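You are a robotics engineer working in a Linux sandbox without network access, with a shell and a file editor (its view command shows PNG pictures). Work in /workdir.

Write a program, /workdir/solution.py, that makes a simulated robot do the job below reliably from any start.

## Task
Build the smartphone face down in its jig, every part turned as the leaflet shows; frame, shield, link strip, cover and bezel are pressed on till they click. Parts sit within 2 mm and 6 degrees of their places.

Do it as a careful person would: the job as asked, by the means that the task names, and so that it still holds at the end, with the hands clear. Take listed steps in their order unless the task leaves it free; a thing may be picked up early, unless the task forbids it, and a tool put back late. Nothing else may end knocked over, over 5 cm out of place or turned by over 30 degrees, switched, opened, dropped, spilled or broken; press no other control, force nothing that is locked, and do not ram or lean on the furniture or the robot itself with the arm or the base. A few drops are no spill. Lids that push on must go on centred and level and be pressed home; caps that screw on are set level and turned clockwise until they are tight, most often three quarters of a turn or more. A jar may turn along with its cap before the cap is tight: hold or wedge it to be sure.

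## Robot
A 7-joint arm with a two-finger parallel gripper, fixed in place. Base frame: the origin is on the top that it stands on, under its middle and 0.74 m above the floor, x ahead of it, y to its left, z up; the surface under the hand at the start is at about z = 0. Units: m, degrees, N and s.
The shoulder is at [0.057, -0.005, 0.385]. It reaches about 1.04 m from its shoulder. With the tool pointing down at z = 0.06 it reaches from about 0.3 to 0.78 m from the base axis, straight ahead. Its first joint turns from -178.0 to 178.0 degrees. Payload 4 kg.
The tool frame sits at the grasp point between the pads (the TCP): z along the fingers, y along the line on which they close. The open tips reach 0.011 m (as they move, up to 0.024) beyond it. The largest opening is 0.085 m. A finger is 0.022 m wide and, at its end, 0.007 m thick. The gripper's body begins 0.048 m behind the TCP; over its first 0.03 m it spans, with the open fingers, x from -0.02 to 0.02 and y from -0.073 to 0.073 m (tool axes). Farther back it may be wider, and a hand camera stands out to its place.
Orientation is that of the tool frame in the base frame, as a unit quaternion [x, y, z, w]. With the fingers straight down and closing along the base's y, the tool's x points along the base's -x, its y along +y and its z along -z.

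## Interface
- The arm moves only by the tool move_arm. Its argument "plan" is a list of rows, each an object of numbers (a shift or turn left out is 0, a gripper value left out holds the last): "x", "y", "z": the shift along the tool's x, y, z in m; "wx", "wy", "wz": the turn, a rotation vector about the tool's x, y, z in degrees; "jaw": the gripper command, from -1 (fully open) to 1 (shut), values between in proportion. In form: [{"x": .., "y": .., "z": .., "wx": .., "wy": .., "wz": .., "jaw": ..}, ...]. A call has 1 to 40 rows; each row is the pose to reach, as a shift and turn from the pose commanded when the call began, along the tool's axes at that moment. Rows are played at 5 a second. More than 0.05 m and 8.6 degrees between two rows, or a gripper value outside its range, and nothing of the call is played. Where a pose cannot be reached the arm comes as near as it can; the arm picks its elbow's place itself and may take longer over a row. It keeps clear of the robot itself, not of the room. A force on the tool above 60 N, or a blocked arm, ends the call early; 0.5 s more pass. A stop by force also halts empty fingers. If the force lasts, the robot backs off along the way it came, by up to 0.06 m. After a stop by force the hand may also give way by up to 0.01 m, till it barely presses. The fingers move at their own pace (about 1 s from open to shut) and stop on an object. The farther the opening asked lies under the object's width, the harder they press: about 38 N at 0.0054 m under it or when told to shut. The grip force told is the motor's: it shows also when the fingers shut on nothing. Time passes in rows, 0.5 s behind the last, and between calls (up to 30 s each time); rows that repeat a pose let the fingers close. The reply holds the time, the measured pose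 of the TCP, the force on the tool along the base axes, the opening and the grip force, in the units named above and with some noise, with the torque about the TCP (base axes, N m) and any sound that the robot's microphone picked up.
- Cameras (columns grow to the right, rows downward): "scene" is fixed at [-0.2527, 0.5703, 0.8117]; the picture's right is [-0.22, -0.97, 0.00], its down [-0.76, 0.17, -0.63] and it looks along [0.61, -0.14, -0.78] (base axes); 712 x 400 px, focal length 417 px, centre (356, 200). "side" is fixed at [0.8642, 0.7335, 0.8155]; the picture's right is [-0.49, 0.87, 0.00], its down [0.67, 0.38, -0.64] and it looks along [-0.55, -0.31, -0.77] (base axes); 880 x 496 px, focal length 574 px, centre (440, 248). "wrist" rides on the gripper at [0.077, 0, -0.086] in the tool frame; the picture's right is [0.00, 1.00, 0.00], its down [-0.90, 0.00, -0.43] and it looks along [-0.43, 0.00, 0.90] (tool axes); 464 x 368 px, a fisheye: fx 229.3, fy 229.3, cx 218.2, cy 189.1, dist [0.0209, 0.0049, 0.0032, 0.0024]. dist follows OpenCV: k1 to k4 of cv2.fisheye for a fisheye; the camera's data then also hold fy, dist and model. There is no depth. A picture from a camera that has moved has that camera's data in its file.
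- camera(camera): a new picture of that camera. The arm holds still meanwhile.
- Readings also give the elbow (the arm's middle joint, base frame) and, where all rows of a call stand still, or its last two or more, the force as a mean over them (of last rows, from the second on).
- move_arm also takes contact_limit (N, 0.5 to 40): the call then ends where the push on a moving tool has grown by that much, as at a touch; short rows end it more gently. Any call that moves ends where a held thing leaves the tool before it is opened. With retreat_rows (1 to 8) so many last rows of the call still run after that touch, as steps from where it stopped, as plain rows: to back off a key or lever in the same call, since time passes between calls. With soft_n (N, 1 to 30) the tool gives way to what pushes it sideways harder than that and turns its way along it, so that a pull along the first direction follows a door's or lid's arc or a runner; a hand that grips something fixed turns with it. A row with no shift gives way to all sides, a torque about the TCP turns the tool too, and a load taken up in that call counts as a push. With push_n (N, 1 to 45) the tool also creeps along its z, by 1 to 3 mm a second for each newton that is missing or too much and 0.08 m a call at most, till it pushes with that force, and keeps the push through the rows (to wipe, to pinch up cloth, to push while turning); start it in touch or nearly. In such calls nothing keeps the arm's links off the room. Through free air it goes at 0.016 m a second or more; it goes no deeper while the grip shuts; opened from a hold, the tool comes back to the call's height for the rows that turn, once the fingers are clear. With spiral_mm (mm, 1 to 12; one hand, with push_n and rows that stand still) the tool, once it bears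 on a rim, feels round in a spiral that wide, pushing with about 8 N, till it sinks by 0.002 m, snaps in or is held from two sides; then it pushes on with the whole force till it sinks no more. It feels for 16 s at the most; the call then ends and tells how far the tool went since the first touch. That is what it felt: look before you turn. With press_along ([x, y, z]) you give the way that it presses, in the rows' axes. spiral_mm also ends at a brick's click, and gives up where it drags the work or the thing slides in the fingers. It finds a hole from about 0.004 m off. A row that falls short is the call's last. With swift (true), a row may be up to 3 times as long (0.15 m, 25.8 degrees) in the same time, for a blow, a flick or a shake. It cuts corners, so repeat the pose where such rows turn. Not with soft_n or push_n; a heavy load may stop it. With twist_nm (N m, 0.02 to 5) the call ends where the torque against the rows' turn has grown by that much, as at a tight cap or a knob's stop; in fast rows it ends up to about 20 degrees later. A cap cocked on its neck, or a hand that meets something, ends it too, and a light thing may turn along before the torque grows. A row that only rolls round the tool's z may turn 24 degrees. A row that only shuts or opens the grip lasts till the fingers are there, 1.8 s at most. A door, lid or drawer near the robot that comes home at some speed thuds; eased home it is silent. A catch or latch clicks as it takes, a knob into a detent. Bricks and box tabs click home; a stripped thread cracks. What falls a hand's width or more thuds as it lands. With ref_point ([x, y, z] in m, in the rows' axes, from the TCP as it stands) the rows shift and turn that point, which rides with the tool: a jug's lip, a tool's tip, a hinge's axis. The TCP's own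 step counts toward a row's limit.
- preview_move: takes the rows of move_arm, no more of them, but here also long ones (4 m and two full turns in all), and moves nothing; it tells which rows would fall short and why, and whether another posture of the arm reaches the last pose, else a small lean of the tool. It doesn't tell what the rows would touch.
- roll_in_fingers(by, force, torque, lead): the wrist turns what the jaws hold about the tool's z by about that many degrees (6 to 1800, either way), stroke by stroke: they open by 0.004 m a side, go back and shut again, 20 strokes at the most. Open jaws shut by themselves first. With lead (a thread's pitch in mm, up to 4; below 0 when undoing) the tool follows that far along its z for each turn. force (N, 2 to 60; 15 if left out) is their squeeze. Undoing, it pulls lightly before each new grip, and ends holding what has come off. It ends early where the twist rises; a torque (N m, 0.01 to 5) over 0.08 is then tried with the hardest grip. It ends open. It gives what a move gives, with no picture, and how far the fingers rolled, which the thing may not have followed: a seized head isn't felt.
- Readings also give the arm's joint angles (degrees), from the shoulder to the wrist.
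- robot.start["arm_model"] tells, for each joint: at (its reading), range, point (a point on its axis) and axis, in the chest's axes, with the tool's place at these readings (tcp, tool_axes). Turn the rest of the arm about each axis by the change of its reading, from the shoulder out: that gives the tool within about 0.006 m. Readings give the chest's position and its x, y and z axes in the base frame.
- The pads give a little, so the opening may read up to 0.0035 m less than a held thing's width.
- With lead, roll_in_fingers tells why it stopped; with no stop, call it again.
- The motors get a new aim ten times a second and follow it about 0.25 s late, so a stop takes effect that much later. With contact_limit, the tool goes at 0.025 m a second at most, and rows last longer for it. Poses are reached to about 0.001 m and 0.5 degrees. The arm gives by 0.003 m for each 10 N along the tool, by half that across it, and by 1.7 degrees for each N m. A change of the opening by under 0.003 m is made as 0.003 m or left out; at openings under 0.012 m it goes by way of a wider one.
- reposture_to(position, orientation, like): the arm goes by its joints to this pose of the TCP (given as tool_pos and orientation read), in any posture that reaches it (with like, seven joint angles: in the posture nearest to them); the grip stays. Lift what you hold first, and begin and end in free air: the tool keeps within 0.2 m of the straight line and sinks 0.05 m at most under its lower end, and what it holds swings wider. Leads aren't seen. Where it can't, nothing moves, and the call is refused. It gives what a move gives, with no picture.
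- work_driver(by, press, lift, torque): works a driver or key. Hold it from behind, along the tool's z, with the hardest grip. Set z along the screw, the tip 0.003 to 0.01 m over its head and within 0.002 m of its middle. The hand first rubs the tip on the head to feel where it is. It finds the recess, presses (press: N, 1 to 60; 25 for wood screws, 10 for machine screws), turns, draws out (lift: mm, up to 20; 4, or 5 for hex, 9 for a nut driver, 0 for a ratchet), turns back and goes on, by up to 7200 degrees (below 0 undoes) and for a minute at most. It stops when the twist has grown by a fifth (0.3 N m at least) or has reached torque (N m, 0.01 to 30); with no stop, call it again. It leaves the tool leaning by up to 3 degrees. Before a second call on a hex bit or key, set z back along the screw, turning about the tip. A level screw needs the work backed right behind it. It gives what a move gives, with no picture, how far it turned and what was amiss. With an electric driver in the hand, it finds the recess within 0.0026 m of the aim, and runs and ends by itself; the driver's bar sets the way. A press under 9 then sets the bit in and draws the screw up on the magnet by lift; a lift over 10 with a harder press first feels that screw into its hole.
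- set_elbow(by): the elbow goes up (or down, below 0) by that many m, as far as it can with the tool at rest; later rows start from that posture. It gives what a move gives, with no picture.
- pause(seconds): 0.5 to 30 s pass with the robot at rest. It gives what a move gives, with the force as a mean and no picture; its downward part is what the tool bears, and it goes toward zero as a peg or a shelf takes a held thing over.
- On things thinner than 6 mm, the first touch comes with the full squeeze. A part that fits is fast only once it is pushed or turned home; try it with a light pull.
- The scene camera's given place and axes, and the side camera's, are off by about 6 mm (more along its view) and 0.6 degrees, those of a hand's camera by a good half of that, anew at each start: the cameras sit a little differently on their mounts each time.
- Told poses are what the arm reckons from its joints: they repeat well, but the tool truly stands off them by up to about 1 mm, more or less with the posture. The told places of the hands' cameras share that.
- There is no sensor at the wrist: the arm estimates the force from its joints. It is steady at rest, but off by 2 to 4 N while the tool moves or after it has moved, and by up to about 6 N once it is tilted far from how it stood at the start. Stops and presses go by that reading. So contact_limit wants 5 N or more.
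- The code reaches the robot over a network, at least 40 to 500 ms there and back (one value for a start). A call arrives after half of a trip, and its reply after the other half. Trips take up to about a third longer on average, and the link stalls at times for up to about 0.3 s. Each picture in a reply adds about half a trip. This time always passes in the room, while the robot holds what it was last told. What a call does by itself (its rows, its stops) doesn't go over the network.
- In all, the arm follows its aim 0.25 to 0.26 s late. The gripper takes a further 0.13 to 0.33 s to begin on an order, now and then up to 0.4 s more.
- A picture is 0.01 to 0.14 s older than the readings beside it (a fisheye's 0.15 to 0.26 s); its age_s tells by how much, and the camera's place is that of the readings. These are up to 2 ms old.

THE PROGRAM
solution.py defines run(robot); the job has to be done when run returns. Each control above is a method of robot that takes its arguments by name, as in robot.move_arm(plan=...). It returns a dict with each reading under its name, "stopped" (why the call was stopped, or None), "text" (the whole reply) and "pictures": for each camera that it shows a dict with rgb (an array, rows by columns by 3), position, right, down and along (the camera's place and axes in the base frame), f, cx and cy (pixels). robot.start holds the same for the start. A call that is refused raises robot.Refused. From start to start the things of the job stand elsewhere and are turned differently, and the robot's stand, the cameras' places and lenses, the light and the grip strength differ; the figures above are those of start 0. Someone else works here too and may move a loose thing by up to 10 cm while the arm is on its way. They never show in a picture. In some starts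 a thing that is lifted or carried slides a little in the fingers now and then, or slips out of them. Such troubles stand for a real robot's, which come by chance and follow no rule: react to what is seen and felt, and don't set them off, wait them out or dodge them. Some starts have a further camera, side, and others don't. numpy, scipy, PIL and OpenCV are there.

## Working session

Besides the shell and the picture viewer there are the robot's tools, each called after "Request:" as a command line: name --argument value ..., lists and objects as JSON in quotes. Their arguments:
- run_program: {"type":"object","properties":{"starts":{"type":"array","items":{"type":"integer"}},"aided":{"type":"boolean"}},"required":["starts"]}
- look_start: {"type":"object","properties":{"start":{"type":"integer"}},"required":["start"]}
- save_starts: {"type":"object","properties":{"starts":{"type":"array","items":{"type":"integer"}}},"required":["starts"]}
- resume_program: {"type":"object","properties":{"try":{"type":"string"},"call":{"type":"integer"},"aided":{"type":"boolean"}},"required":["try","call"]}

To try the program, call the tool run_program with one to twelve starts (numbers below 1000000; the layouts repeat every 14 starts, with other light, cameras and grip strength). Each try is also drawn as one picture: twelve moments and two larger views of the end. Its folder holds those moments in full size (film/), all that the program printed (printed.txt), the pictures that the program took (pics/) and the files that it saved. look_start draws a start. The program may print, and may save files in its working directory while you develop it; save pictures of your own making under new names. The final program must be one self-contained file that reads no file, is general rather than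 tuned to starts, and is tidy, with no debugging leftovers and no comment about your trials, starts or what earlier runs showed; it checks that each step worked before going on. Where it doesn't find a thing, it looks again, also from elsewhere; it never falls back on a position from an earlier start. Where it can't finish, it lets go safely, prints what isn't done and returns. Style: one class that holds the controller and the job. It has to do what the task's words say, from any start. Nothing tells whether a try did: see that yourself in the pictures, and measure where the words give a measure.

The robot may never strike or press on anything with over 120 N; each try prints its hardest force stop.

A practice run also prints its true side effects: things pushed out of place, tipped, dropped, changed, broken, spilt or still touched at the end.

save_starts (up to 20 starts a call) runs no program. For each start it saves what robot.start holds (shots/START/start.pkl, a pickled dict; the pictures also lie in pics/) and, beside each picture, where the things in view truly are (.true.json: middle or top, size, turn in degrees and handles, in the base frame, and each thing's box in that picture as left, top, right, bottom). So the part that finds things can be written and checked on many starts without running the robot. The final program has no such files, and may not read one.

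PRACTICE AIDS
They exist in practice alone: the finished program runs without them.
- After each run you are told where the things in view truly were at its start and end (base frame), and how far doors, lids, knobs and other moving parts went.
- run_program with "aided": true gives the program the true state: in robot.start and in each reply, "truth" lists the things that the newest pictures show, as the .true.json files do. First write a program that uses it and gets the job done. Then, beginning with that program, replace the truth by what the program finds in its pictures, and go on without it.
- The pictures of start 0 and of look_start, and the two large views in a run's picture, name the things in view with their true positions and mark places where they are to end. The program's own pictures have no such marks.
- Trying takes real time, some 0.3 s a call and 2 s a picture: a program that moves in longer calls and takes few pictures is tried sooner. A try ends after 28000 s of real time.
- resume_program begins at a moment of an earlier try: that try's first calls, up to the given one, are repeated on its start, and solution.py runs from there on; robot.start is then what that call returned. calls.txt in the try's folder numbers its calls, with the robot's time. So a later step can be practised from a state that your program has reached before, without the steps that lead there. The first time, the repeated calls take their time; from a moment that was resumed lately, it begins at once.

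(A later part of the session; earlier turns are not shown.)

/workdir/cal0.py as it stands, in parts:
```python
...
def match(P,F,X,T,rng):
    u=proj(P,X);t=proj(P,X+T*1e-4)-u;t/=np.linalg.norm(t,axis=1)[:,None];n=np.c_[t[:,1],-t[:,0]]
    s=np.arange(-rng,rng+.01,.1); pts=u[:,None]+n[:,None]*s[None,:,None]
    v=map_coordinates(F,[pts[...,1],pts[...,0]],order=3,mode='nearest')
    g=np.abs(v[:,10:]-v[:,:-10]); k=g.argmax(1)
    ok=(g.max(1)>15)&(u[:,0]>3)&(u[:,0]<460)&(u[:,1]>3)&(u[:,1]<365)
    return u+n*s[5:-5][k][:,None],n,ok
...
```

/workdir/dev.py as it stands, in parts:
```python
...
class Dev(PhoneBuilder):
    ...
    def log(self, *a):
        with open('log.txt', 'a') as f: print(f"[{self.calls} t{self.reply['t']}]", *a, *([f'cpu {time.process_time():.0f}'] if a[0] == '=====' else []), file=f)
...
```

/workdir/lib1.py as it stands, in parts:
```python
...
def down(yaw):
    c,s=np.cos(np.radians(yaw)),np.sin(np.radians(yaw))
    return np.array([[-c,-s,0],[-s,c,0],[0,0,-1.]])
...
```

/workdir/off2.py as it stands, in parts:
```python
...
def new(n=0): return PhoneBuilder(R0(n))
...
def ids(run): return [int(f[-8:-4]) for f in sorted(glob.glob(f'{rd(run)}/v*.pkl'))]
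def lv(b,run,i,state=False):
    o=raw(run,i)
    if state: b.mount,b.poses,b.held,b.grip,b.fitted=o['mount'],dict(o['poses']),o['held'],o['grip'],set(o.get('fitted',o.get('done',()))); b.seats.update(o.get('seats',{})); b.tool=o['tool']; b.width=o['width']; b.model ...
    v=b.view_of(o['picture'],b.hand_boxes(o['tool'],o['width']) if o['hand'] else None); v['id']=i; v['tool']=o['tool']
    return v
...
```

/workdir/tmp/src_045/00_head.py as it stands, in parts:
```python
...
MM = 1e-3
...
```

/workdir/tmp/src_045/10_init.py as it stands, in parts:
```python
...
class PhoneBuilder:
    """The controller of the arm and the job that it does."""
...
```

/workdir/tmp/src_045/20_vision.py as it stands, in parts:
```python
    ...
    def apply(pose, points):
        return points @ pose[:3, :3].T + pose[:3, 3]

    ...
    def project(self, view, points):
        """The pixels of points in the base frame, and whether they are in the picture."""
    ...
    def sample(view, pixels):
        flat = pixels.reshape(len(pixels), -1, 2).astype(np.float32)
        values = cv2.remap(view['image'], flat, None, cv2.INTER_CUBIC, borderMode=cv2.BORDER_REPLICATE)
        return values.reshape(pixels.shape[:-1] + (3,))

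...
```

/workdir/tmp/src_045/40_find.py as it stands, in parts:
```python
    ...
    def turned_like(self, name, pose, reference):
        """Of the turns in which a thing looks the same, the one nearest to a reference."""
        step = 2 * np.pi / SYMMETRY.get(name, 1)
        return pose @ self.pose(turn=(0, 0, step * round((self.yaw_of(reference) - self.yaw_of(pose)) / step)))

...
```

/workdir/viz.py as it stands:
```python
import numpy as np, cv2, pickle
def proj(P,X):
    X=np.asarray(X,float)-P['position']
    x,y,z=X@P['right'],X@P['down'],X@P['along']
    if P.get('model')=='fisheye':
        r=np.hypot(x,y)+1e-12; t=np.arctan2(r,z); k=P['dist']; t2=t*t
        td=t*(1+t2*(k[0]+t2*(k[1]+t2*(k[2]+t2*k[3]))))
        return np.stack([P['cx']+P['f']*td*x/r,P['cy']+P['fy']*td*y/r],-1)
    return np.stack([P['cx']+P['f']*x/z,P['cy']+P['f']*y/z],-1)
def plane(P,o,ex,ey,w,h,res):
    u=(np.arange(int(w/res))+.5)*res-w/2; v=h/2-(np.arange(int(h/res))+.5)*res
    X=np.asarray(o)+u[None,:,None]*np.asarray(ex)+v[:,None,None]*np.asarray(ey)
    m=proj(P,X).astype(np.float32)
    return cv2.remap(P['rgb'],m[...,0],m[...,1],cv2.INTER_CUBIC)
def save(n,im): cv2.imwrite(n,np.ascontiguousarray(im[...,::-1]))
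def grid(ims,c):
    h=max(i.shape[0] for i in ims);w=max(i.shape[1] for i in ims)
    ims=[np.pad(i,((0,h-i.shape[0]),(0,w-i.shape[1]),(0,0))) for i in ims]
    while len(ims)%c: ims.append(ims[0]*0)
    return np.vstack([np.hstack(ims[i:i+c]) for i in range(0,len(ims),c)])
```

Request:
run_program --starts '[162,163,164,165,166,167,168,169,170,171,172,173]'

```text
start 162: the program ran to its end; ended at 1348 s after 970 calls; force stops 0; side effects: none; picture: runs/045_start162/film.png
truly, at the start (base frame, m): display panel middle [0.681, 0.004, 0.011], turned -42.0 degrees; black loudspeaker middle [0.343, 0.188, 0.014], turned 135.0 degrees; blue charging board middle [0.305, 0.226, 0.013], turned 135.0 degrees; vibration motor middle [0.351, 0.267, 0.014], turned 135.0 degrees; green main board middle [0.296, 0.147, 0.014], turned 135.0 degrees; white earpiece middle [0.456, 0.162, 0.014], turned 135.0 degrees; gold camera middle [0.421, 0.197, 0.014], turned 135.0 degrees; silver camera middle [0.387, 0.231, 0.015], turned 135.0 degrees; flat phone battery middle [0.512, -0.136, 0.009], turned 44.0 degrees; phone frame middle [0.764, -0.132, 0.015], turned -40.0 degrees; copper shield middle [0.345, 0.113, 0.009], turned 38.0 degrees; orange link strip middle [0.279, 0.291, 0.012], turned 135.0 degrees; teal phone cover middle [0.762, -0.197, 0.009], turned 140.0 degrees; camera bezel middle [0.402, 0.148, 0.013], turned 135.0 degrees; smartphone leaflet middle [0.311, -0.219, 0.133], turned 123.0 degrees; phone jig middle [0.491, 0.011, 0.013], turned 135.0 degrees
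truly, at the end (base frame, m): display panel middle [0.491, 0.011, 0.022], turned 135.0 degrees; black loudspeaker middle [0.541, 0.034, 0.028], turned 135.0 degrees; blue charging board middle [0.527, 0.048, 0.028], turned 135.0 degrees; vibration motor middle [0.513, 0.061, 0.028], turned 135.0 degrees; green main board middle [0.47, -0.01, 0.029], turned 135.0 degrees; white earpiece middle [0.465, -0.037, 0.028], turned 135.0 degrees; gold camera middle [0.452, -0.023, 0.029], turned 135.0 degrees; silver camera middle [0.441, -0.012, 0.029], turned 135.0 degrees; flat phone battery middle [0.501, 0.021, 0.028], turned 135.0 degrees; phone frame middle [0.491, 0.011, 0.025], turned 135.0 degrees; copper shield middle [0.481, -0.021, 0.032], turned -45.0 degrees; orange link strip middle [0.499, 0.021, 0.031], turned 136.0 degrees; teal phone cover middle [0.491, 0.011, 0.031], turned 135.0 degrees; camera bezel middle [0.447, -0.019, 0.037], turned 135.0 degrees; phone jig middle [0.491, 0.011, 0.013], turned 135.0 degrees; blue parts tray middle [0.692, -0.138, 0.006], turned 140.0 degrees
the phone is built

start 163: the program ran to its end; ended at 1755 s after 1058 calls; force stops 0; side effects: none; picture: runs/045_start163/film.png
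truly, at the start (base frame, m): display panel middle [0.756, -0.29, 0.013], turned 27.0 degrees; black loudspeaker middle [0.272, 0.117, 0.014], turned 135.0 degrees; blue charging board middle [0.234, 0.155, 0.013], turned 135.0 degrees; vibration motor middle [0.281, 0.196, 0.014], turned 135.0 degrees; green main board middle [0.225, 0.076, 0.014], turned 135.0 degrees; white earpiece middle [0.385, 0.091, 0.014], turned 135.0 degrees; gold camera middle [0.35, 0.127, 0.014], turned 135.0 degrees; silver camera middle [0.316, 0.161, 0.015], turned 135.0 degrees; flat phone battery middle [0.445, 0.138, 0.002], turned 139.0 degrees; phone frame middle [0.553, -0.247, 0.013], turned -122.0 degrees; copper shield middle [0.286, 0.046, 0.01], turned 119.0 degrees; orange link strip middle [0.209, 0.22, 0.012], turned 135.0 degrees; teal phone cover middle [0.696, -0.283, 0.009], turned 140.0 degrees; camera bezel middle [0.332, 0.077, 0.013], turned 135.0 degrees; phone jig middle [0.421, -0.06, 0.013], turned 135.0 degrees; blue parts tray middle [0.625, -0.224, 0.006], turned 140.0 degrees
truly, at the end (base frame, m): display panel middle [0.42, -0.06, 0.022], turned 135.0 degrees; black loudspeaker middle [0.47, -0.037, 0.028], turned 135.0 degrees; blue charging board middle [0.456, -0.023, 0.028], turned 135.0 degrees; vibration motor middle [0.443, -0.01, 0.028], turned 135.0 degrees; green main board middle [0.4, -0.081, 0.029], turned 135.0 degrees; white earpiece middle [0.395, -0.108, 0.028], turned 134.0 degrees; gold camera middle [0.381, -0.095, 0.029], turned 135.0 degrees; silver camera middle [0.37, -0.084, 0.029], turned 135.0 degrees; flat phone battery middle [0.43, -0.05, 0.028], turned 135.0 degrees; phone frame middle [0.42, -0.06, 0.025],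 turned 135.0 degrees; copper shield middle [0.411, -0.092, 0.032], turned 135.0 degrees; orange link strip middle [0.43, -0.05, 0.031], turned 135.0 degrees; teal phone cover middle [0.42, -0.06, 0.031], turned 135.0 degrees; camera bezel middle [0.376, -0.09, 0.037], turned 135.0 degrees; phone jig middle [0.421, -0.06, 0.013], turned 135.0 degrees; smartphone leaflet middle [0.272, -0.27, 0.133], turned 127.0 degrees
the charging board slipped out of the fingers; trying again
looking for the shield
the phone is built

start 164: the program ran to its end; ended at 1435 s after 980 calls; force stops 0; side effects: none; picture: runs/045_start164/film.png
truly, at the start (base frame, m): display panel middle [0.639, -0.136, 0.013], turned 143.0 degrees; black loudspeaker middle [0.344, 0.13, 0.014], turned 134.0 degrees; blue charging board middle [0.306, 0.169, 0.013], turned 134.0 degrees; vibration motor middle [0.354, 0.209, 0.014], turned 134.0 degrees; green main board middle [0.295, 0.091, 0.014], turned 134.0 degrees; white earpiece middle [0.456, 0.102, 0.014], turned 134.0 degrees; gold camera middle [0.422, 0.138, 0.014], turned 134.0 degrees; silver camera middle [0.388, 0.173, 0.015], turned 134.0 degrees; flat phone battery middle [0.431, 0.043, 0.011], turned 23.0 degrees; phone frame middle [0.736, -0.198, 0.015], turned -114.0 degrees; copper shield middle [0.245, 0.143, 0.012], turned 134.0 degrees; orange link strip middle [0.282, 0.234, 0.012], turned 134.0 degrees; teal phone cover middle [0.787, -0.246, 0.009], turned 143.0 degrees; camera bezel middle [0.402, 0.089, 0.013], turned 134.0 degrees; phone jig middle [0.491, -0.06, 0.013], turned 135.0 degrees; blue parts tray middle [0.713, -0.191, 0.006], turned 143.0 degrees
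truly, at the end (base frame, m): display panel middle [0.492, -0.06, 0.022], turned 135.0 degrees; black loudspeaker middle [0.542, -0.036, 0.028], turned 135.0 degrees; blue charging board middle [0.528, -0.022, 0.028], turned 135.0 degrees; vibration motor middle [0.514, -0.009, 0.028], turned 134.0 degrees; green main board middle [0.471, -0.08, 0.029], turned 135.0 degrees; white earpiece middle [0.467, -0.107, 0.028], turned 135.0 degrees; gold camera middle [0.453, -0.094, 0.029], turned 135.0 degrees; silver camera middle [0.442, -0.083, 0.029], turned 135.0 degrees; flat phone battery middle [0.502, -0.05, 0.028], turned 135.0 degrees; phone frame middle [0.492, -0.06, 0.025], turned 135.0 degrees; copper shield middle [0.482, -0.091, 0.032], turned 135.0 degrees; orange link strip middle [0.501, -0.05, 0.032], turned 134.0 degrees; teal phone cover middle [0.492, -0.06, 0.031], turned 135.0 degrees; camera bezel middle [0.448, -0.089, 0.037], turned 134.0 degrees; phone jig middle [0.491, -0.06, 0.013], turned 135.0 degrees; smartphone leaflet middle [0.293, -0.248, 0.133], turned 125.0 degrees
the frame slipped out of the fingers; trying again
the phone is built

start 165: the program ran to its end; ended at 1231 s after 916 calls; force stops 0; side effects: none; picture: runs/045_start165/film.png
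truly, at the start (base frame, m): display panel middle [0.556, -0.193, 0.013], turned -11.0 degrees; black loudspeaker middle [0.336, 0.136, 0.014], turned 131.0 degrees; blue charging board middle [0.301, 0.177, 0.013], turned 131.0 degrees; vibration motor middle [0.35, 0.215, 0.014], turned 131.0 degrees; green main board middle [0.286, 0.1, 0.014], turned 131.0 degrees; white earpiece middle [0.447, 0.103, 0.014], turned 131.0 degrees; gold camera middle [0.414, 0.141, 0.014], turned 131.0 degrees; silver camera middle [0.383, 0.177, 0.015], turned 131.0 degrees; flat phone battery middle [0.596, -0.094, 0.013], turned 124.0 degrees; phone frame middle [0.723, -0.199, 0.015], turned -45.0 degrees; copper shield middle [0.392, 0.123, 0.009], turned 34.0 degrees; orange link strip middle [0.28, 0.244, 0.012], turned 131.0 degrees; teal phone cover middle [0.782, -0.229, 0.009], turned 148.0 degrees; camera bezel middle [0.4, 0.1, 0.013], turned 128.0 degrees; smartphone leaflet middle [0.315, -0.253, 0.133], turned 132.0 degrees
truly, at the end (base frame, m): display panel middle [0.491, -0.061, 0.022], turned 135.0 degrees; black loudspeaker middle [0.541, -0.037, 0.028], turned 137.0 degrees; blue charging board middle [0.527, -0.023, 0.028], turned 136.0 degrees; vibration motor middle [0.514, -0.01, 0.028], turned 135.0 degrees; green main board middle [0.471, -0.081, 0.029], turned 135.0 degrees; white earpiece middle [0.466, -0.108, 0.028], turned 135.0 degrees; gold camera middle [0.453, -0.095, 0.029], turned 135.0 degrees; silver camera middle [0.441, -0.084, 0.029], turned 135.0 degrees; flat phone battery middle [0.501, -0.051, 0.028], turned 135.0 degrees; phone frame middle [0.491, -0.061, 0.025], turned 135.0 degrees; copper shield middle [0.482, -0.092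, 0.032], turned -44.0 degrees; orange link strip middle [0.5, -0.05, 0.031], turned 135.0 degrees; teal phone cover middle [0.491, -0.061, 0.031], turned 135.0 degrees; camera bezel middle [0.447, -0.09, 0.037], turned 135.0 degrees; phone jig middle [0.491, -0.06, 0.013], turned 135.0 degrees; smartphone leaflet middle [0.315, -0.253, 0.133], turned 132.0 degrees
looking for the shield
the fingers missed the shield; trying again
looking for the bezel
the phone is built

start 166: the program ran to its end; ended at 1430 s after 954 calls; force stops 1, the hardest at 60 N; side effects: none; picture: runs/045_start166/film.png
truly, at the start (base frame, m): display panel middle [0.629, 0.308, 0.013], turned 178.0 degrees; black loudspeaker middle [0.251, 0.324, 0.014], turned 178.0 degrees; blue charging board middle [0.197, 0.326, 0.013], turned 178.0 degrees; vibration motor middle [0.203, 0.388, 0.014], turned 178.0 degrees; green main board middle [0.244, 0.262, 0.014], turned 178.0 degrees; white earpiece middle [0.351, 0.383, 0.014], turned 178.0 degrees; gold camera middle [0.301, 0.384, 0.014], turned 178.0 degrees; silver camera middle [0.253, 0.386, 0.015], turned 178.0 degrees; flat phone battery middle [0.579, 0.466, 0.002], turned -73.0 degrees; phone frame middle [0.727, 0.363, 0.013], turned 129.0 degrees; copper shield middle [0.171, 0.264, 0.012], turned 178.0 degrees; orange link strip middle [0.134, 0.356, 0.012], turned 178.0 degrees; teal phone cover middle [0.814, 0.299, 0.009], turned 177.0 degrees; camera bezel middle [0.322, 0.336, 0.013], turned 178.0 degrees; blue parts tray middle [0.241, 0.324, 0.007], turned 178.0 degrees; phone jig middle [0.49, 0.305, 0.013], turned 180.0 degrees
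truly, at the end (base frame, m): display panel middle [0.49, 0.305, 0.022], turned 180.0 degrees; black loudspeaker middle [0.509, 0.356, 0.028], turned -180.0 degrees; blue charging board middle [0.489, 0.357, 0.028], turned 180.0 degrees; vibration motor middle [0.471, 0.357, 0.028], turned 180.0 degrees; green main board middle [0.49, 0.276, 0.029], turned 180.0 degrees; white earpiece middle [0.506, 0.253, 0.028], turned 180.0 degrees; gold camera middle [0.487, 0.253, 0.029], turned 180.0 degrees; silver camera middle [0.471, 0.253, 0.029], turned 180.0 degrees; flat phone battery middle [0.49, 0.319, 0.028], turned 180.0 degrees; phone frame middle [0.49, 0.305, 0.025], turned 180.0 degrees; copper shield middle [0.505, 0.276, 0.032], turned 179.0 degrees; orange link strip middle [0.489, 0.318, 0.031], turned 179.0 degrees; teal phone cover middle [0.49, 0.305, 0.031], turned 180.0 degrees; camera bezel middle [0.479, 0.253, 0.037], turned -179.0 degrees; phone jig middle [0.49, 0.305, 0.013], turned -180.0 degrees; blue parts tray middle [0.722, 0.304, 0.006], turned 177.0 degrees
looking for the link strip
the phone is built

start 167: the program ran to its end; ended at 1284 s after 923 calls; force stops 1, the hardest at 60 N; side effects: none; picture: runs/045_start167/film.png
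truly, at the start (base frame, m): display panel middle [0.603, 0.403, 0.012], turned 17.0 degrees; black loudspeaker middle [0.193, 0.33, 0.014], turned -180.0 degrees; blue charging board middle [0.139, 0.33, 0.013], turned -180.0 degrees; vibration motor middle [0.143, 0.392, 0.014], turned -180.0 degrees; green main board middle [0.188, 0.268, 0.014], turned -180.0 degrees; white earpiece middle [0.291, 0.392, 0.014], turned -180.0 degrees; gold camera middle [0.241, 0.392, 0.014], turned -180.0 degrees; silver camera middle [0.193, 0.392, 0.015], turned -180.0 degrees; flat phone battery middle [-0.026, 0.356, 0.002], turned 132.0 degrees; phone frame middle [0.749, 0.286, 0.015], turned 155.0 degrees; copper shield middle [0.123, 0.282, 0.01], turned -52.0 degrees; orange link strip middle [0.075, 0.357, 0.012], turned -180.0 degrees; teal phone cover middle [0.799, 0.321, 0.009], turned -174.0 degrees; camera bezel middle [0.263, 0.344, 0.013], turned -180.0 degrees; smartphone leaflet middle [0.469, 0.026, 0.133], turned -174.0 degrees
truly, at the end (base frame, m): display panel middle [0.44, 0.305, 0.022], turned 180.0 degrees; black loudspeaker middle [0.459, 0.356, 0.028], turned 180.0 degrees; blue charging board middle [0.439, 0.356, 0.028], turned 180.0 degrees; vibration motor middle [0.421, 0.356, 0.028], turned 180.0 degrees; green main board middle [0.44, 0.275, 0.029], turned 180.0 degrees; white earpiece middle [0.456, 0.253, 0.028], turned 180.0 degrees; gold camera middle [0.436, 0.253, 0.029], turned 180.0 degrees; silver camera middle [0.421, 0.253, 0.029], turned 180.0 degrees; flat phone battery middle [0.44, 0.318, 0.028], turned 180.0 degrees; phone frame middle [0.44, 0.305, 0.025], turned 180.0 degrees; copper shield middle [0.455, 0.275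, 0.032], turned 1.0 degrees; orange link strip middle [0.439, 0.318, 0.032], turned 180.0 degrees; teal phone cover middle [0.44, 0.305, 0.031], turned 180.0 degrees; camera bezel middle [0.429, 0.253, 0.037], turned 180.0 degrees; phone jig middle [0.44, 0.305, 0.013], turned 180.0 degrees; smartphone leaflet middle [0.469, 0.026, 0.133], turned -174.0 degrees
the fingers missed the display; trying again
the phone is built

start 168: the program ran to its end; ended at 1259 s after 866 calls; force stops 0; side effects: none; picture: runs/045_start168/film.png
truly, at the start (base frame, m): display panel middle [0.196, 0.511, 0.007], turned -97.0 degrees; black loudspeaker middle [0.11, 0.375, 0.014], turned 180.0 degrees; blue charging board middle [0.056, 0.375, 0.013], turned 180.0 degrees; vibration motor middle [0.06, 0.437, 0.014], turned 180.0 degrees; green main board middle [0.105, 0.313, 0.014], turned 180.0 degrees; white earpiece middle [0.208, 0.437, 0.014], turned 180.0 degrees; gold camera middle [0.158, 0.437, 0.014], turned 180.0 degrees; silver camera middle [0.11, 0.437, 0.015], turned 180.0 degrees; flat phone battery middle [0.395, 0.505, 0.002], turned -87.0 degrees; phone frame middle [0.586, 0.417, 0.014], turned 108.0 degrees; copper shield middle [0.032, 0.313, 0.012], turned 180.0 degrees; orange link strip middle [-0.008, 0.403, 0.012], turned 180.0 degrees; teal phone cover middle [0.668, 0.354, 0.009], turned -176.0 degrees; camera bezel middle [0.18, 0.389, 0.013], turned 180.0 degrees; phone jig middle [0.34, 0.355, 0.013], turned 180.0 degrees; blue parts tray middle [0.1, 0.375, 0.007], turned 180.0 degrees
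truly, at the end (base frame, m): display panel middle [0.34, 0.355, 0.022], turned -180.0 degrees; black loudspeaker middle [0.359, 0.407, 0.028], turned 180.0 degrees; blue charging board middle [0.34, 0.407, 0.028], turned 180.0 degrees; vibration motor middle [0.32, 0.407, 0.028], turned 180.0 degrees; green main board middle [0.34, 0.326, 0.029], turned -180.0 degrees; white earpiece middle [0.356, 0.303, 0.028], turned 180.0 degrees; gold camera middle [0.337, 0.303, 0.029], turned 180.0 degrees; silver camera middle [0.321, 0.303, 0.029], turned -180.0 degrees; flat phone battery middle [0.34, 0.369, 0.028], turned 180.0 degrees; phone frame middle [0.34, 0.355, 0.025], turned 180.0 degrees; copper shield middle [0.356, 0.326, 0.032], turned 179.0 degrees; orange link strip middle [0.339, 0.369, 0.031], turned 179.0 degrees; teal phone cover middle [0.34, 0.355, 0.031], turned 180.0 degrees; camera bezel middle [0.33, 0.303, 0.037], turned -180.0 degrees; phone jig middle [0.34, 0.355, 0.013], turned 180.0 degrees; smartphone leaflet middle [0.384, 0.065, 0.133], turned -166.0 degrees
the display slipped out of the fingers; trying again
the phone is built

start 169: the simulator could not run this start; take another

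start 170: the program ran to its end; ended at 1664 s after 1070 calls; force stops 1, the hardest at 60 N; side effects: none; picture: runs/045_start170/film.png
truly, at the start (base frame, m): display panel middle [0.704, -0.203, 0.013], turned 104.0 degrees; black loudspeaker middle [0.408, 0.052, 0.014], turned 140.0 degrees; blue charging board middle [0.366, 0.086, 0.013], turned 140.0 degrees; vibration motor middle [0.408, 0.131, 0.014], turned 140.0 degrees; green main board middle [0.364, 0.007, 0.014], turned 140.0 degrees; white earpiece middle [0.523, 0.037, 0.014], turned 140.0 degrees; gold camera middle [0.484, 0.069, 0.014], turned 140.0 degrees; silver camera middle [0.447, 0.099, 0.015], turned 140.0 degrees; flat phone battery middle [0.438, 0.217, 0.002], turned -156.0 degrees; phone frame middle [0.822, -0.282, 0.015], turned 149.0 degrees; copper shield middle [0.427, -0.025, 0.012], turned -165.0 degrees; orange link strip middle [0.334, 0.148, 0.012], turned 140.0 degrees; teal phone cover middle [0.855, -0.34, 0.009], turned 149.0 degrees; camera bezel middle [0.47, 0.018, 0.013], turned 140.0 degrees; blue parts tray middle [0.4, 0.058, 0.007], turned 140.0 degrees
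truly, at the end (base frame, m): display panel middle [0.562, -0.131, 0.022], turned 135.0 degrees; black loudspeaker middle [0.611, -0.108, 0.028], turned 135.0 degrees; blue charging board middle [0.598, -0.094, 0.028], turned 135.0 degrees; vibration motor middle [0.584, -0.081, 0.028], turned 135.0 degrees; green main board middle [0.541, -0.151, 0.029], turned 135.0 degrees; white earpiece middle [0.536, -0.179, 0.028], turned 135.0 degrees; gold camera middle [0.523, -0.166, 0.029], turned 135.0 degrees; silver camera middle [0.512, -0.154, 0.029], turned 135.0 degrees; flat phone battery middle [0.572, -0.121, 0.028], turned 135.0 degrees; phone frame middle [0.562, -0.131, 0.025], turned 135.0 degrees; copper shield middle [0.552, -0.162, 0.032], turned 134.0 degrees; orange link strip middle [0.57, -0.121, 0.031], turned 136.0 degrees; teal phone cover middle [0.562, -0.131, 0.031], turned 135.0 degrees; camera bezel middle [0.518, -0.16, 0.037], turned 134.0 degrees; phone jig middle [0.562, -0.131, 0.013], turned 135.0 degrees; smartphone leaflet middle [0.333, -0.254, 0.133], turned 133.0 degrees
the link strip slipped out of the fingers; trying again
the fingers missed the link strip; trying again
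the phone is built

start 171: the program ran to its end; ended at 1424 s after 919 calls; force stops 1, the hardest at 60 N; side effects: none; picture: runs/045_start171/film.png
truly, at the start (base frame, m): display panel middle [0.68, -0.176, 0.013], turned -79.0 degrees; black loudspeaker middle [0.343, 0.046, 0.014], turned 135.0 degrees; blue charging board middle [0.305, 0.084, 0.013], turned 135.0 degrees; vibration motor middle [0.351, 0.125, 0.014], turned 135.0 degrees; green main board middle [0.296, 0.006, 0.014], turned 135.0 degrees; white earpiece middle [0.456, 0.021, 0.014], turned 135.0 degrees; gold camera middle [0.421, 0.056, 0.014], turned 135.0 degrees; silver camera middle [0.387, 0.09, 0.015], turned 135.0 degrees; flat phone battery middle [0.558, 0.059, 0.002], turned 177.0 degrees; phone frame middle [0.762, -0.3, 0.016], turned 130.0 degrees; copper shield middle [0.345, -0.033, 0.01], turned -148.0 degrees; orange link strip middle [0.279, 0.149, 0.012], turned 135.0 degrees; teal phone cover middle [0.775, -0.335, 0.009], turned 148.0 degrees; camera bezel middle [0.402, 0.007, 0.013], turned 135.0 degrees; smartphone leaflet middle [0.264, -0.288, 0.133], turned 126.0 degrees; phone jig middle [0.491, -0.131, 0.013], turned 135.0 degrees
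truly, at the end (base frame, m): display panel middle [0.492, -0.131, 0.022], turned 135.0 degrees; black loudspeaker middle [0.542, -0.108, 0.028], turned 135.0 degrees; blue charging board middle [0.528, -0.094, 0.028], turned 135.0 degrees; vibration motor middle [0.514, -0.081, 0.028], turned 135.0 degrees; green main board middle [0.471, -0.152, 0.029], turned 135.0 degrees; white earpiece middle [0.466, -0.179, 0.028], turned 136.0 degrees; gold camera middle [0.453, -0.166, 0.029], turned 135.0 degrees; silver camera middle [0.442, -0.154, 0.029], turned 135.0 degrees; flat phone battery middle [0.502, -0.121, 0.028], turned 135.0 degrees; phone frame middle [0.492, -0.131, 0.025], turned 135.0 degrees; copper shield middle [0.482, -0.163, 0.032], turned 135.0 degrees; orange link strip middle [0.501, -0.121, 0.032], turned 134.0 degrees; teal phone cover middle [0.492, -0.131, 0.031], turned 135.0 degrees; camera bezel middle [0.448, -0.16, 0.037], turned 136.0 degrees; phone jig middle [0.492, -0.131, 0.013], turned 135.0 degrees; blue parts tray middle [0.697, -0.287, 0.006], turned 148.0 degrees
the phone is built

start 172: the program ran to its end; ended at 1288 s after 904 calls; force stops 1, the hardest at 60 N; side effects: none; picture: runs/045_start172/film.png
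truly, at the start (base frame, m): display panel middle [0.765, -0.184, 0.009], turned -54.0 degrees; black loudspeaker middle [0.414, 0.046, 0.014], turned 135.0 degrees; blue charging board middle [0.375, 0.084, 0.013], turned 135.0 degrees; vibration motor middle [0.422, 0.125, 0.014], turned 135.0 degrees; green main board middle [0.366, 0.006, 0.014], turned 135.0 degrees; white earpiece middle [0.527, 0.021, 0.014], turned 135.0 degrees; gold camera middle [0.491, 0.056, 0.014], turned 135.0 degrees; silver camera middle [0.457, 0.09, 0.015], turned 135.0 degrees; flat phone battery middle [0.579, 0.072, 0.008], turned -175.0 degrees; phone frame middle [0.726, -0.366, 0.013], turned 101.0 degrees; copper shield middle [0.315, 0.057, 0.012], turned 135.0 degrees; orange link strip middle [0.35, 0.149, 0.012], turned 135.0 degrees; teal phone cover middle [0.809, -0.419, 0.009], turned 134.0 degrees; camera bezel middle [0.473, 0.007, 0.013], turned 135.0 degrees; smartphone leaflet middle [0.332, -0.275, 0.133], turned 143.0 degrees; phone jig middle [0.562, -0.131, 0.013], turned 135.0 degrees
truly, at the end (base frame, m): display panel middle [0.562, -0.131, 0.022], turned 135.0 degrees; black loudspeaker middle [0.611, -0.108, 0.028], turned 135.0 degrees; blue charging board middle [0.598, -0.094, 0.028], turned 135.0 degrees; vibration motor middle [0.584, -0.08, 0.028], turned 135.0 degrees; green main board middle [0.541, -0.152, 0.029], turned 135.0 degrees; white earpiece middle [0.536, -0.179, 0.028], turned 135.0 degrees; gold camera middle [0.523, -0.165, 0.029], turned 135.0 degrees; silver camera middle [0.512, -0.154, 0.029], turned 135.0 degrees; flat phone battery middle [0.572, -0.121, 0.028], turned 135.0 degrees; phone frame middle [0.562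, -0.131, 0.025], turned 135.0 degrees; copper shield middle [0.552, -0.163, 0.032], turned 134.0 degrees; orange link strip middle [0.571, -0.121, 0.031], turned 135.0 degrees; teal phone cover middle [0.562, -0.131, 0.031], turned 135.0 degrees; camera bezel middle [0.518, -0.16, 0.037], turned 135.0 degrees; phone jig middle [0.562, -0.131, 0.013], turned 135.0 degrees; smartphone leaflet middle [0.332, -0.275, 0.133], turned 143.0 degrees
the battery slipped out of the fingers; trying again
looking for the battery
the phone is built

start 173: the program ran to its end; ended at 1596 s after 1058 calls; force stops 0; side effects: none; picture: runs/045_start173/film.png
truly, at the start (base frame, m): display panel middle [0.869, -0.302, 0.015], turned -179.0 degrees; black loudspeaker middle [0.412, 0.051, 0.014], turned 137.0 degrees; blue charging board middle [0.372, 0.088, 0.013], turned 137.0 degrees; vibration motor middle [0.417, 0.131, 0.014], turned 137.0 degrees; green main board middle [0.366, 0.009, 0.014], turned 137.0 degrees; white earpiece middle [0.526, 0.03, 0.014], turned 137.0 degrees; gold camera middle [0.489, 0.064, 0.014], turned 137.0 degrees; silver camera middle [0.454, 0.097, 0.015], turned 137.0 degrees; flat phone battery middle [0.395, 0.232, 0.01], turned -79.0 degrees; phone frame middle [0.728, -0.204, 0.013], turned -57.0 degrees; copper shield middle [0.312, 0.059, 0.012], turned 137.0 degrees; orange link strip middle [0.344, 0.152, 0.012], turned 137.0 degrees; teal phone cover middle [0.853, -0.3, 0.009], turned 156.0 degrees; camera bezel middle [0.473, 0.014, 0.013], turned 137.0 degrees; smartphone leaflet middle [0.356, -0.304, 0.133], turned 147.0 degrees; phone jig middle [0.562, -0.131, 0.013], turned 135.0 degrees
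truly, at the end (base frame, m): display panel middle [0.562, -0.131, 0.022], turned 135.0 degrees; black loudspeaker middle [0.612, -0.108, 0.028], turned 135.0 degrees; blue charging board middle [0.598, -0.094, 0.028], turned 135.0 degrees; vibration motor middle [0.585, -0.08, 0.028], turned 135.0 degrees; green main board middle [0.542, -0.151, 0.029], turned 135.0 degrees; white earpiece middle [0.537, -0.179, 0.028], turned 135.0 degrees; gold camera middle [0.523, -0.165, 0.029], turned 135.0 degrees; silver camera middle [0.512, -0.154, 0.029], turned 135.0 degrees; flat phone battery middle [0.572, -0.121, 0.028], turned 135.0 degrees; phone frame middle [0.562, -0.131, 0.025], turned 135.0 degrees; orange link strip middle [0.571, -0.121, 0.031], turned 135.0 degrees; teal phone cover middle [0.562, -0.131, 0.031], turned 135.0 degrees; camera bezel middle [0.518, -0.16, 0.037], turned 134.0 degrees; phone jig middle [0.562, -0.131, 0.013], turned 135.0 degrees; smartphone leaflet middle [0.356, -0.304, 0.133], turned 147.0 degrees; blue parts tray middle [0.771, -0.263, 0.006], turned 156.0 degrees
the phone is built
```

```bash
cd /workdir; cat > t36.py <<'E'
from off2 import *
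import re
PhoneBuilder.log=lambda *a:None
rows=[]
for name,half in (('shield',.013),('bezel',.018),('link strip',.04)):
  ims=[]
  for d in sorted(glob.glob('runs/04[45]_*')):
    run=(int(d[5:8]),int(d.split('start')[1]))
    if name=='shield' and run[1]%14 not in (10,12,0,1,4,5,7): continue
    for l in open(d+'/log.txt'):
        m=re.match(r'\[(\d+) t[\d.]+\] RATING '+name+r' ([\d.]+) (\[.*?\]) (\[.*?\])',l)
        if m:
            if float(m[2])<.5: break
            T=np.eye(4); T[:3,3]=np.array(eval(m[3]))*MM; T[:3,:3]=Rotation.from_euler('ZYX',eval(m[4]),degrees=True).as_matrix()
            b=new(); I=[k for k in ids(run) if k<=int(m[1])][-2:]
            for i in I:
                v=lv(b,run,i,True); T=b.turned_like(name,T,b.poses['jig'])
                s=np.linspace(-half,half,300); G=np.stack(np.broadcast_arrays(s[None],-s[:,None],b.models[name]['shape'][0,5]),-1)
                ims.append(b.sample(v,b.project(v,b.apply(T,G))[0]))
            break
  mean=np.mean(ims,0); print(name,len(ims))
  rows+=[np.clip(x,0,255).astype(np.uint8) for x in (ims[0],ims[5],mean,128+4*(mean-mean[::-1,::-1]))]
save('tmp/a.png',grid(rows,4))
E
python3 t36.py; grep -E "snap|=====" runs/045_start173/log.txt | cut -c1-60 | tail -12 | tr '\n' ';'
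```

```text
shield 24
bezel 42
link strip 46
[418 t609.0] ===== earpiece cpu 69;[461 t660.6] ===== battery cpu 72;[501 t714.0] ===== main board cpu 75;[555 t778.0] ===== shield cpu 79;[620 t869.6]   ! move_arm None ['heard: snap'];[623 t874.4] ===== link strip cpu 85;[695 t971.0]   ! move_arm None ['heard: snap'];[698 t976.4] ===== main board cpu 90;[737 t1025.2] ===== cover cpu 96;[993 t1513.3]   ! move_arm stopped in row 34: the force on t;[1002 t1523.8] ===== bezel cpu 170;[1048 t1584.6]   ! move_arm stopped in row 34: the force on ;
```

View /workdir/tmp/a.png

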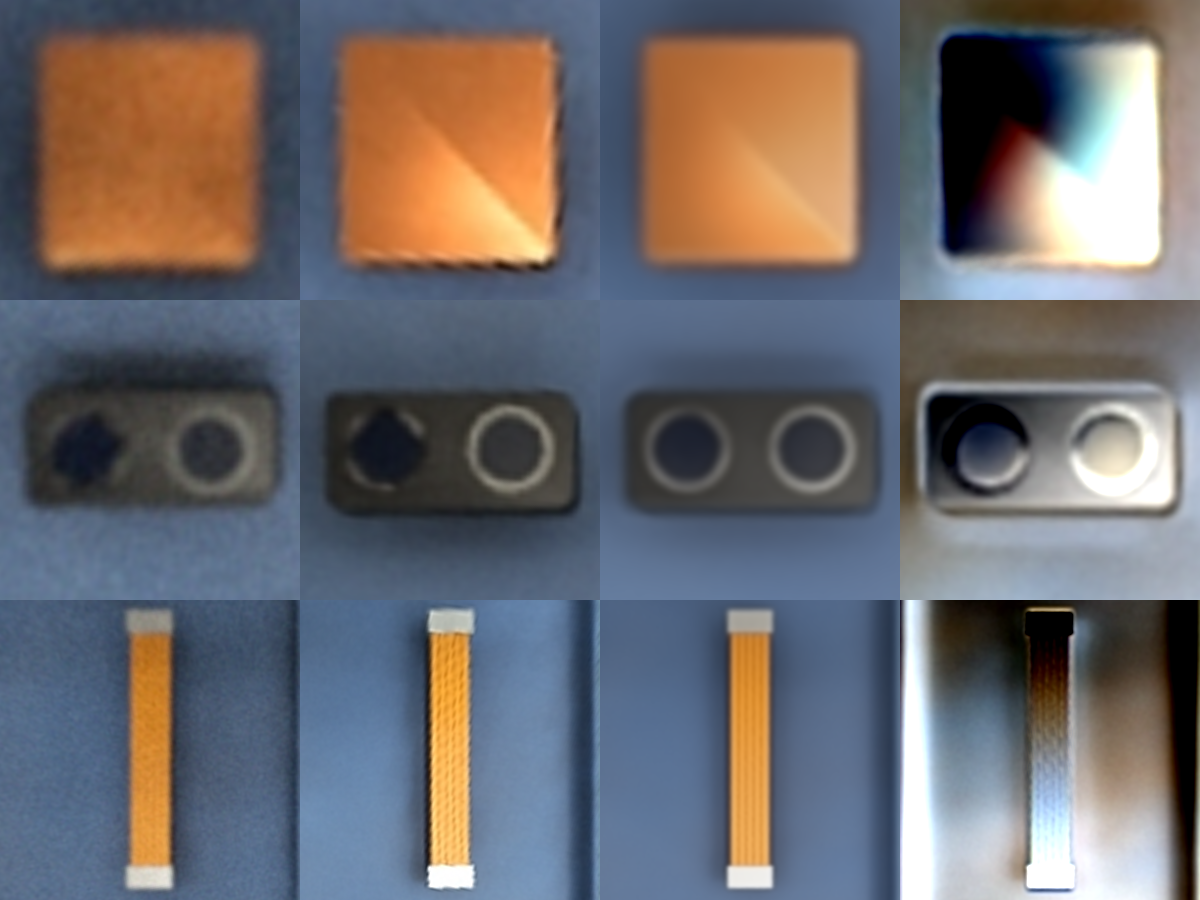

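```bash
cd /workdir; cat > seq.sh <<'E'
for d in runs/$1_start*; do echo -n "${d##*start}: "; grep -E "=====|MEND|SLIDE|PUSH|TROUBLE|pressed strip|set down" $d/log.txt | sed -E 's/^\[([0-9]+) t[0-9.]+\] //; s/===== ([a-z]{3})[a-z ]* cpu.*/|\1/; s/MEND.*/M/; s/SLIDE.*/s/; s/PUSH.*/p/; s/TROUBLE None/./; s/TROUBLE.*/T/; s/pressed strip.*/P/; s/set down.*/d/' | tr '\n' ' '; echo; done
E
sh seq.sh 045; for s in 166 170; do grep -v refused runs/045_start$s/log.txt | sed -n '/===== link/,/===== main/p' | grep -v -E "   grip|at grip|above|last look" | cut -c1-130; done
```

```text
162: |dis |fra |mot |cha |lou |sil |gol |ear |bat |mai |shi M |lin M P |mai M s M s M |cov |bez . 
163: |dis |fra |mot |cha T d |lou |sil |gol |ear |bat |mai |shi s |lin P |mai M s |cov |bez . 
164: |dis |fra T s s s d |mot |cha |lou |sil |gol |ear |bat M s M s |mai |shi |lin P |mai |cov |bez . 
165: |dis |fra |mot |cha |lou |sil |gol |ear |bat |mai |shi T |lin P |mai |cov |bez . 
166: |dis |fra |mot |cha M s |lou |sil |gol |ear |bat |mai |shi |lin M P |mai |cov p |bez M s . 
167: |dis T |fra |mot |cha |lou |sil |gol |ear |bat |mai |shi |lin M P |mai |cov p p |bez . 
168: |dis T |fra |mot |cha |lou |sil |gol |ear |bat |mai |shi |lin P |mai |cov |bez . 
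170: |dis |fra s s d |mot |cha |lou |sil |gol |ear |bat |mai |shi |lin T T M P |mai |cov p p p s s p d |bez . 
171: |dis |fra |mot |cha |lou |sil |gol |ear |bat |mai |shi M |lin P |mai |cov p p |bez . 
172: |dis |fra |mot |cha |lou |sil |gol |ear |bat T |mai |shi |lin P |mai |cov p p s p |bez . 
173: |dis s s |fra |mot |cha |lou |sil |gol |ear |bat |mai |shi |lin P |mai |cov s p s p p p s s s p p d |bez . 
[607 t891.2] ===== link strip cpu 68
[615 t899.1] RATING main board 0.7 [489.89, 307.17, 30.39] [-178.5, 0.0, -0.0] 
[615 t899.1] BOARD [-0.1 -0.2 -0.1] [-0.   0.   0.9]
[623 t913.8] RATING link strip 0.98 [133.27, 355.08, 10.94] [178.2, 0.0, -0.0] 
[625 t913.8] carry link strip 0.2 hardness 0 shove None
[625 t913.8] PLAN link strip [133.29, 355.14, 11.35] [178.3, 0.0, -0.0] hold [0.0, 0.0, 21.6] [90.0, 0.0, 0.0] cost 0.1819 width 0
[634 t928.1] closed [0.58, -0.58, -0.15] [0.2, 0.2, 0.0] 0.01 20.4 [-0.16  0.3   0.59]
[648 t948.8] down [0.47, 0.15, 0.7] [-0.1, -0.1, -0.1] [-0.14 -0.38 -0.17]
[658 t961.3] RATING main board 0.71 [492.57, 308.32, 30.79] [162.1, 0.0, 0.0] 
[658 t961.3] BOARD [-3.2 -1.2 -0.1] [ -0.   -0.  -18.7]
[666 t971.6] RATING main board 0.7 [492.35, 308.47, 30.86] [162.2, -0.0, 0.0] 
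[666 t971.6] MISFIT main board [-2.97, -1.1, -0.64] [-18.3, 0.5, 1.2] rise -0.17
[666 t971.6] MEND main board 0
[666 t971.6] PLAN main board [492.24, 308.34, 30.48] [162.4, 0.5, 1.2] hold [0.0, 0.37, 22.87] [90.0, 10.0, 0.0] cost 2.3566 width
[673 t983.4] closed [0.04, -0.04, -0.34] [-0.2, -0.1, 0.0] 0.0525 15.0 [-0.59 -1.    0.83]
[687 t1004.1] down [-0.29, 0.13, 0.08] [-0.0, 0.1, 0.0] [ 0.24 -0.86  2.99]
[697 t1016.1] RATING main board 0.8 [489.83, 306.53, 30.83] [-179.7, 0.0, -0.0] 
[697 t1016.1] MISFIT main board [0.2, 0.35, -0.11] [-0.2, 0.6, -0.5] rise 0.27
[703 t1024.0] RATING link strip 0.02 [489.84, 353.11, 35.92] [-177.8, -0.0, -0.0] 
[718 t1047.1] RATING link strip 0.67 [489.17, 400.64, 13.68] [16.7, 4.6, -20.0] 
[718 t1047.1] carry link strip 0.1 hardness 0 shove None
[718 t1047.1] PLAN link strip [489.13, 400.42, 12.9] [-163.2, -4.6, 20.0] hold [0.0, 0.0, 21.6] [90.0, 0.0, 0.0] cost 0.1049 width
[726 t1060.9] closed [-0.05, 0.18, -0.31] [0.3, 0.2, 0.0] 0.01 17.3 [-0.96 -0.91  1.87]
[737 t1076.8] down [0.43, -0.05, 1.38] [0.3, -0.0, 0.1] [ 0.2  -0.44  0.19]
[747 t1088.5] RATING main board 0.74 [489.8, 307.06, 31.04] [-179.2, -0.0, -0.0] 
[747 t1088.5] BOARD [ 0.1 -0.1 -0.1] [-0.  0. -0.]
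[753 t1095.7] RATING link strip 0.66 [487.93, 349.79, 36.64] [0.9, -0.0, 0.0] 
[753 t1095.7] MISFIT link strip [0.91, -0.53, 2.06] [1.0, 1.2, -1.7] rise 3.28
[771 t1131.4]   ! move_arm stopped in row 4: the force on the tool passed its limit at 60 N (the readings are from after the stop)
[771 t1131.4] pressed strip 28 [-2.6 -1.2  1.5] [ 0.27 -1.22 39.28] 1
[774 t1135.5] ===== main board cpu 85
[631 t940.8] ===== link strip cpu 81
[639 t948.5] RATING main board 0.6 [562.39, -129.37, 30.44] [136.3, -0.0, 0.0] 
[639 t948.5] BOARD [0.7 0.7 0. ] [-0.   0.   0.7]
[647 t959.0] RATING link strip 1.1 [333.01, 150.96, 10.63] [140.7, 0.0, -0.0] 
[649 t959.0] carry link strip 0.2 hardness 0 shove None
[649 t959.0] PLAN link strip [333.02, 150.98, 10.76] [140.7, 0.0, -0.0] hold [0.0, 0.0, 21.6] [90.0, 0.0, 0.0] cost 0.1695 width 0
[658 t973.4] closed [0.09, -0.11, 0.16] [-0.0, 0.2, 0.1] 0.0099 17.7 [-0.71  0.59  0.43]
[664 t981.6]   SLIP move_arm stopped in row 1: the held thing left the tool; the commanded pose is now the measured one [591.0, -9
[664 t981.6] TROUBLE the link strip slipped out of the fingers
[671 t990.0] RATING main board 0.7 [562.26, -129.41, 30.77] [135.6, -0.0, 0.0] 
[671 t990.0] BOARD [0.9 0.1 1.3] [-0.   0.   0.1]
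[677 t997.4] RATING link strip 0.78 [596.95, -90.43, 30.44] [168.6, -0.0, -0.0] 
[677 t997.4] carry link strip 2.2 hardness 0 shove None
[677 t997.4] PLAN link strip [596.94, -90.44, 30.31] [168.5, -0.0, -0.0] hold [-0.0, -26.62, 23.17] [90.0, 10.0, 0.0] cost 2.1568 
[684 t1011.0] closed [-0.39, 0.14, 0.01] [-0.2, 0.0, -0.0] 0.0122 19.4 [0.18 1.24 0.96]
[685 t1012.3] TROUBLE the fingers missed the link strip
[693 t1022.0] RATING main board 0.69 [561.8, -129.45, 30.78] [136.2, 0.6, 4.3] 
[693 t1022.0] BOARD [1.2 0.4 0.9] [-0.   0.   0.6]
[699 t1030.0] RATING link strip 0.75 [596.65, -90.48, 30.06] [168.0, 0.0, 0.0] 
[699 t1030.0] carry link strip 2.2 hardness 0 shove None
[699 t1030.0] PLAN link strip [596.66, -90.48, 30.07] [168.0, 0.0, 0.0] hold [-0.0, -21.57, 24.03] [90.0, 20.0, 0.0] cost 2.2132 w
[706 t1041.7] closed [-0.29, -0.09, -0.0] [-0.1, -0.1, 0.1] 0.0099 16.9 [-0.5   0.57  0.87]
[720 t1060.5] down [-0.21, -0.49, 0.88] [-0.1, 0.0, 0.1] [ 0.06  0.21 -0.71]
[730 t1073.8] RATING main board 0.71 [561.9, -129.45, 30.72] [136.5, 1.4, 5.4] 
[730 t1073.8] BOARD [1.3 0.2 1.3] [-0.   0.   0.8]
[736 t1081.3] RATING link strip 0.76 [590.82, -97.64, 36.14] [136.3, 0.0, -0.0] 
[736 t1081.3] MISFIT link strip [0.18, -0.66, -1.91] [-0.3, -5.9, 4.7] rise 1.72
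[736 t1081.3] MEND link strip 0
[736 t1081.3] PLAN link strip [591.91, -97.84, 34.17] [134.3, -5.9, 4.7] hold [0.0, 12.52, 21.6] [90.0, 0.0, 0.0] cost 0.4814 widt
[743 t1094.2] closed [0.23, 0.25, -0.28] [0.3, 0.2, 0.1] 0.0099 11.2 [-0.11  0.25  1.25]
[755 t1109.7] down [-0.22, 0.06, 1.22] [0.1, 0.1, -0.2] [ 0.44  1.56 -0.2 ]
[765 t1121.3] RATING main board 0.77 [562.24, -129.19, 30.15] [135.1, -0.0, 0.0] 
[765 t1121.3] BOARD [1.1 0.1 0. ] [-0.   0.  -0.4]
[771 t1128.6] RATING link strip 0.75 [591.18, -98.04, 35.79] [136.9, 0.0, 0.0] 
[771 t1128.6] MISFIT link strip [0.43, 0.07, 1.41] [1.9, 0.9, -0.8] rise 2.02
[789 t1163.8]   ! move_arm stopped in row 5: the force on the tool passed its limit at 60 N (the readings are from after the stop)
[789 t1163.8] pressed strip 28 [-0.7  0.7  3.1] [-1.83 -0.18 41.2 ] 1
[792 t1168.0] ===== main board cpu 94
```

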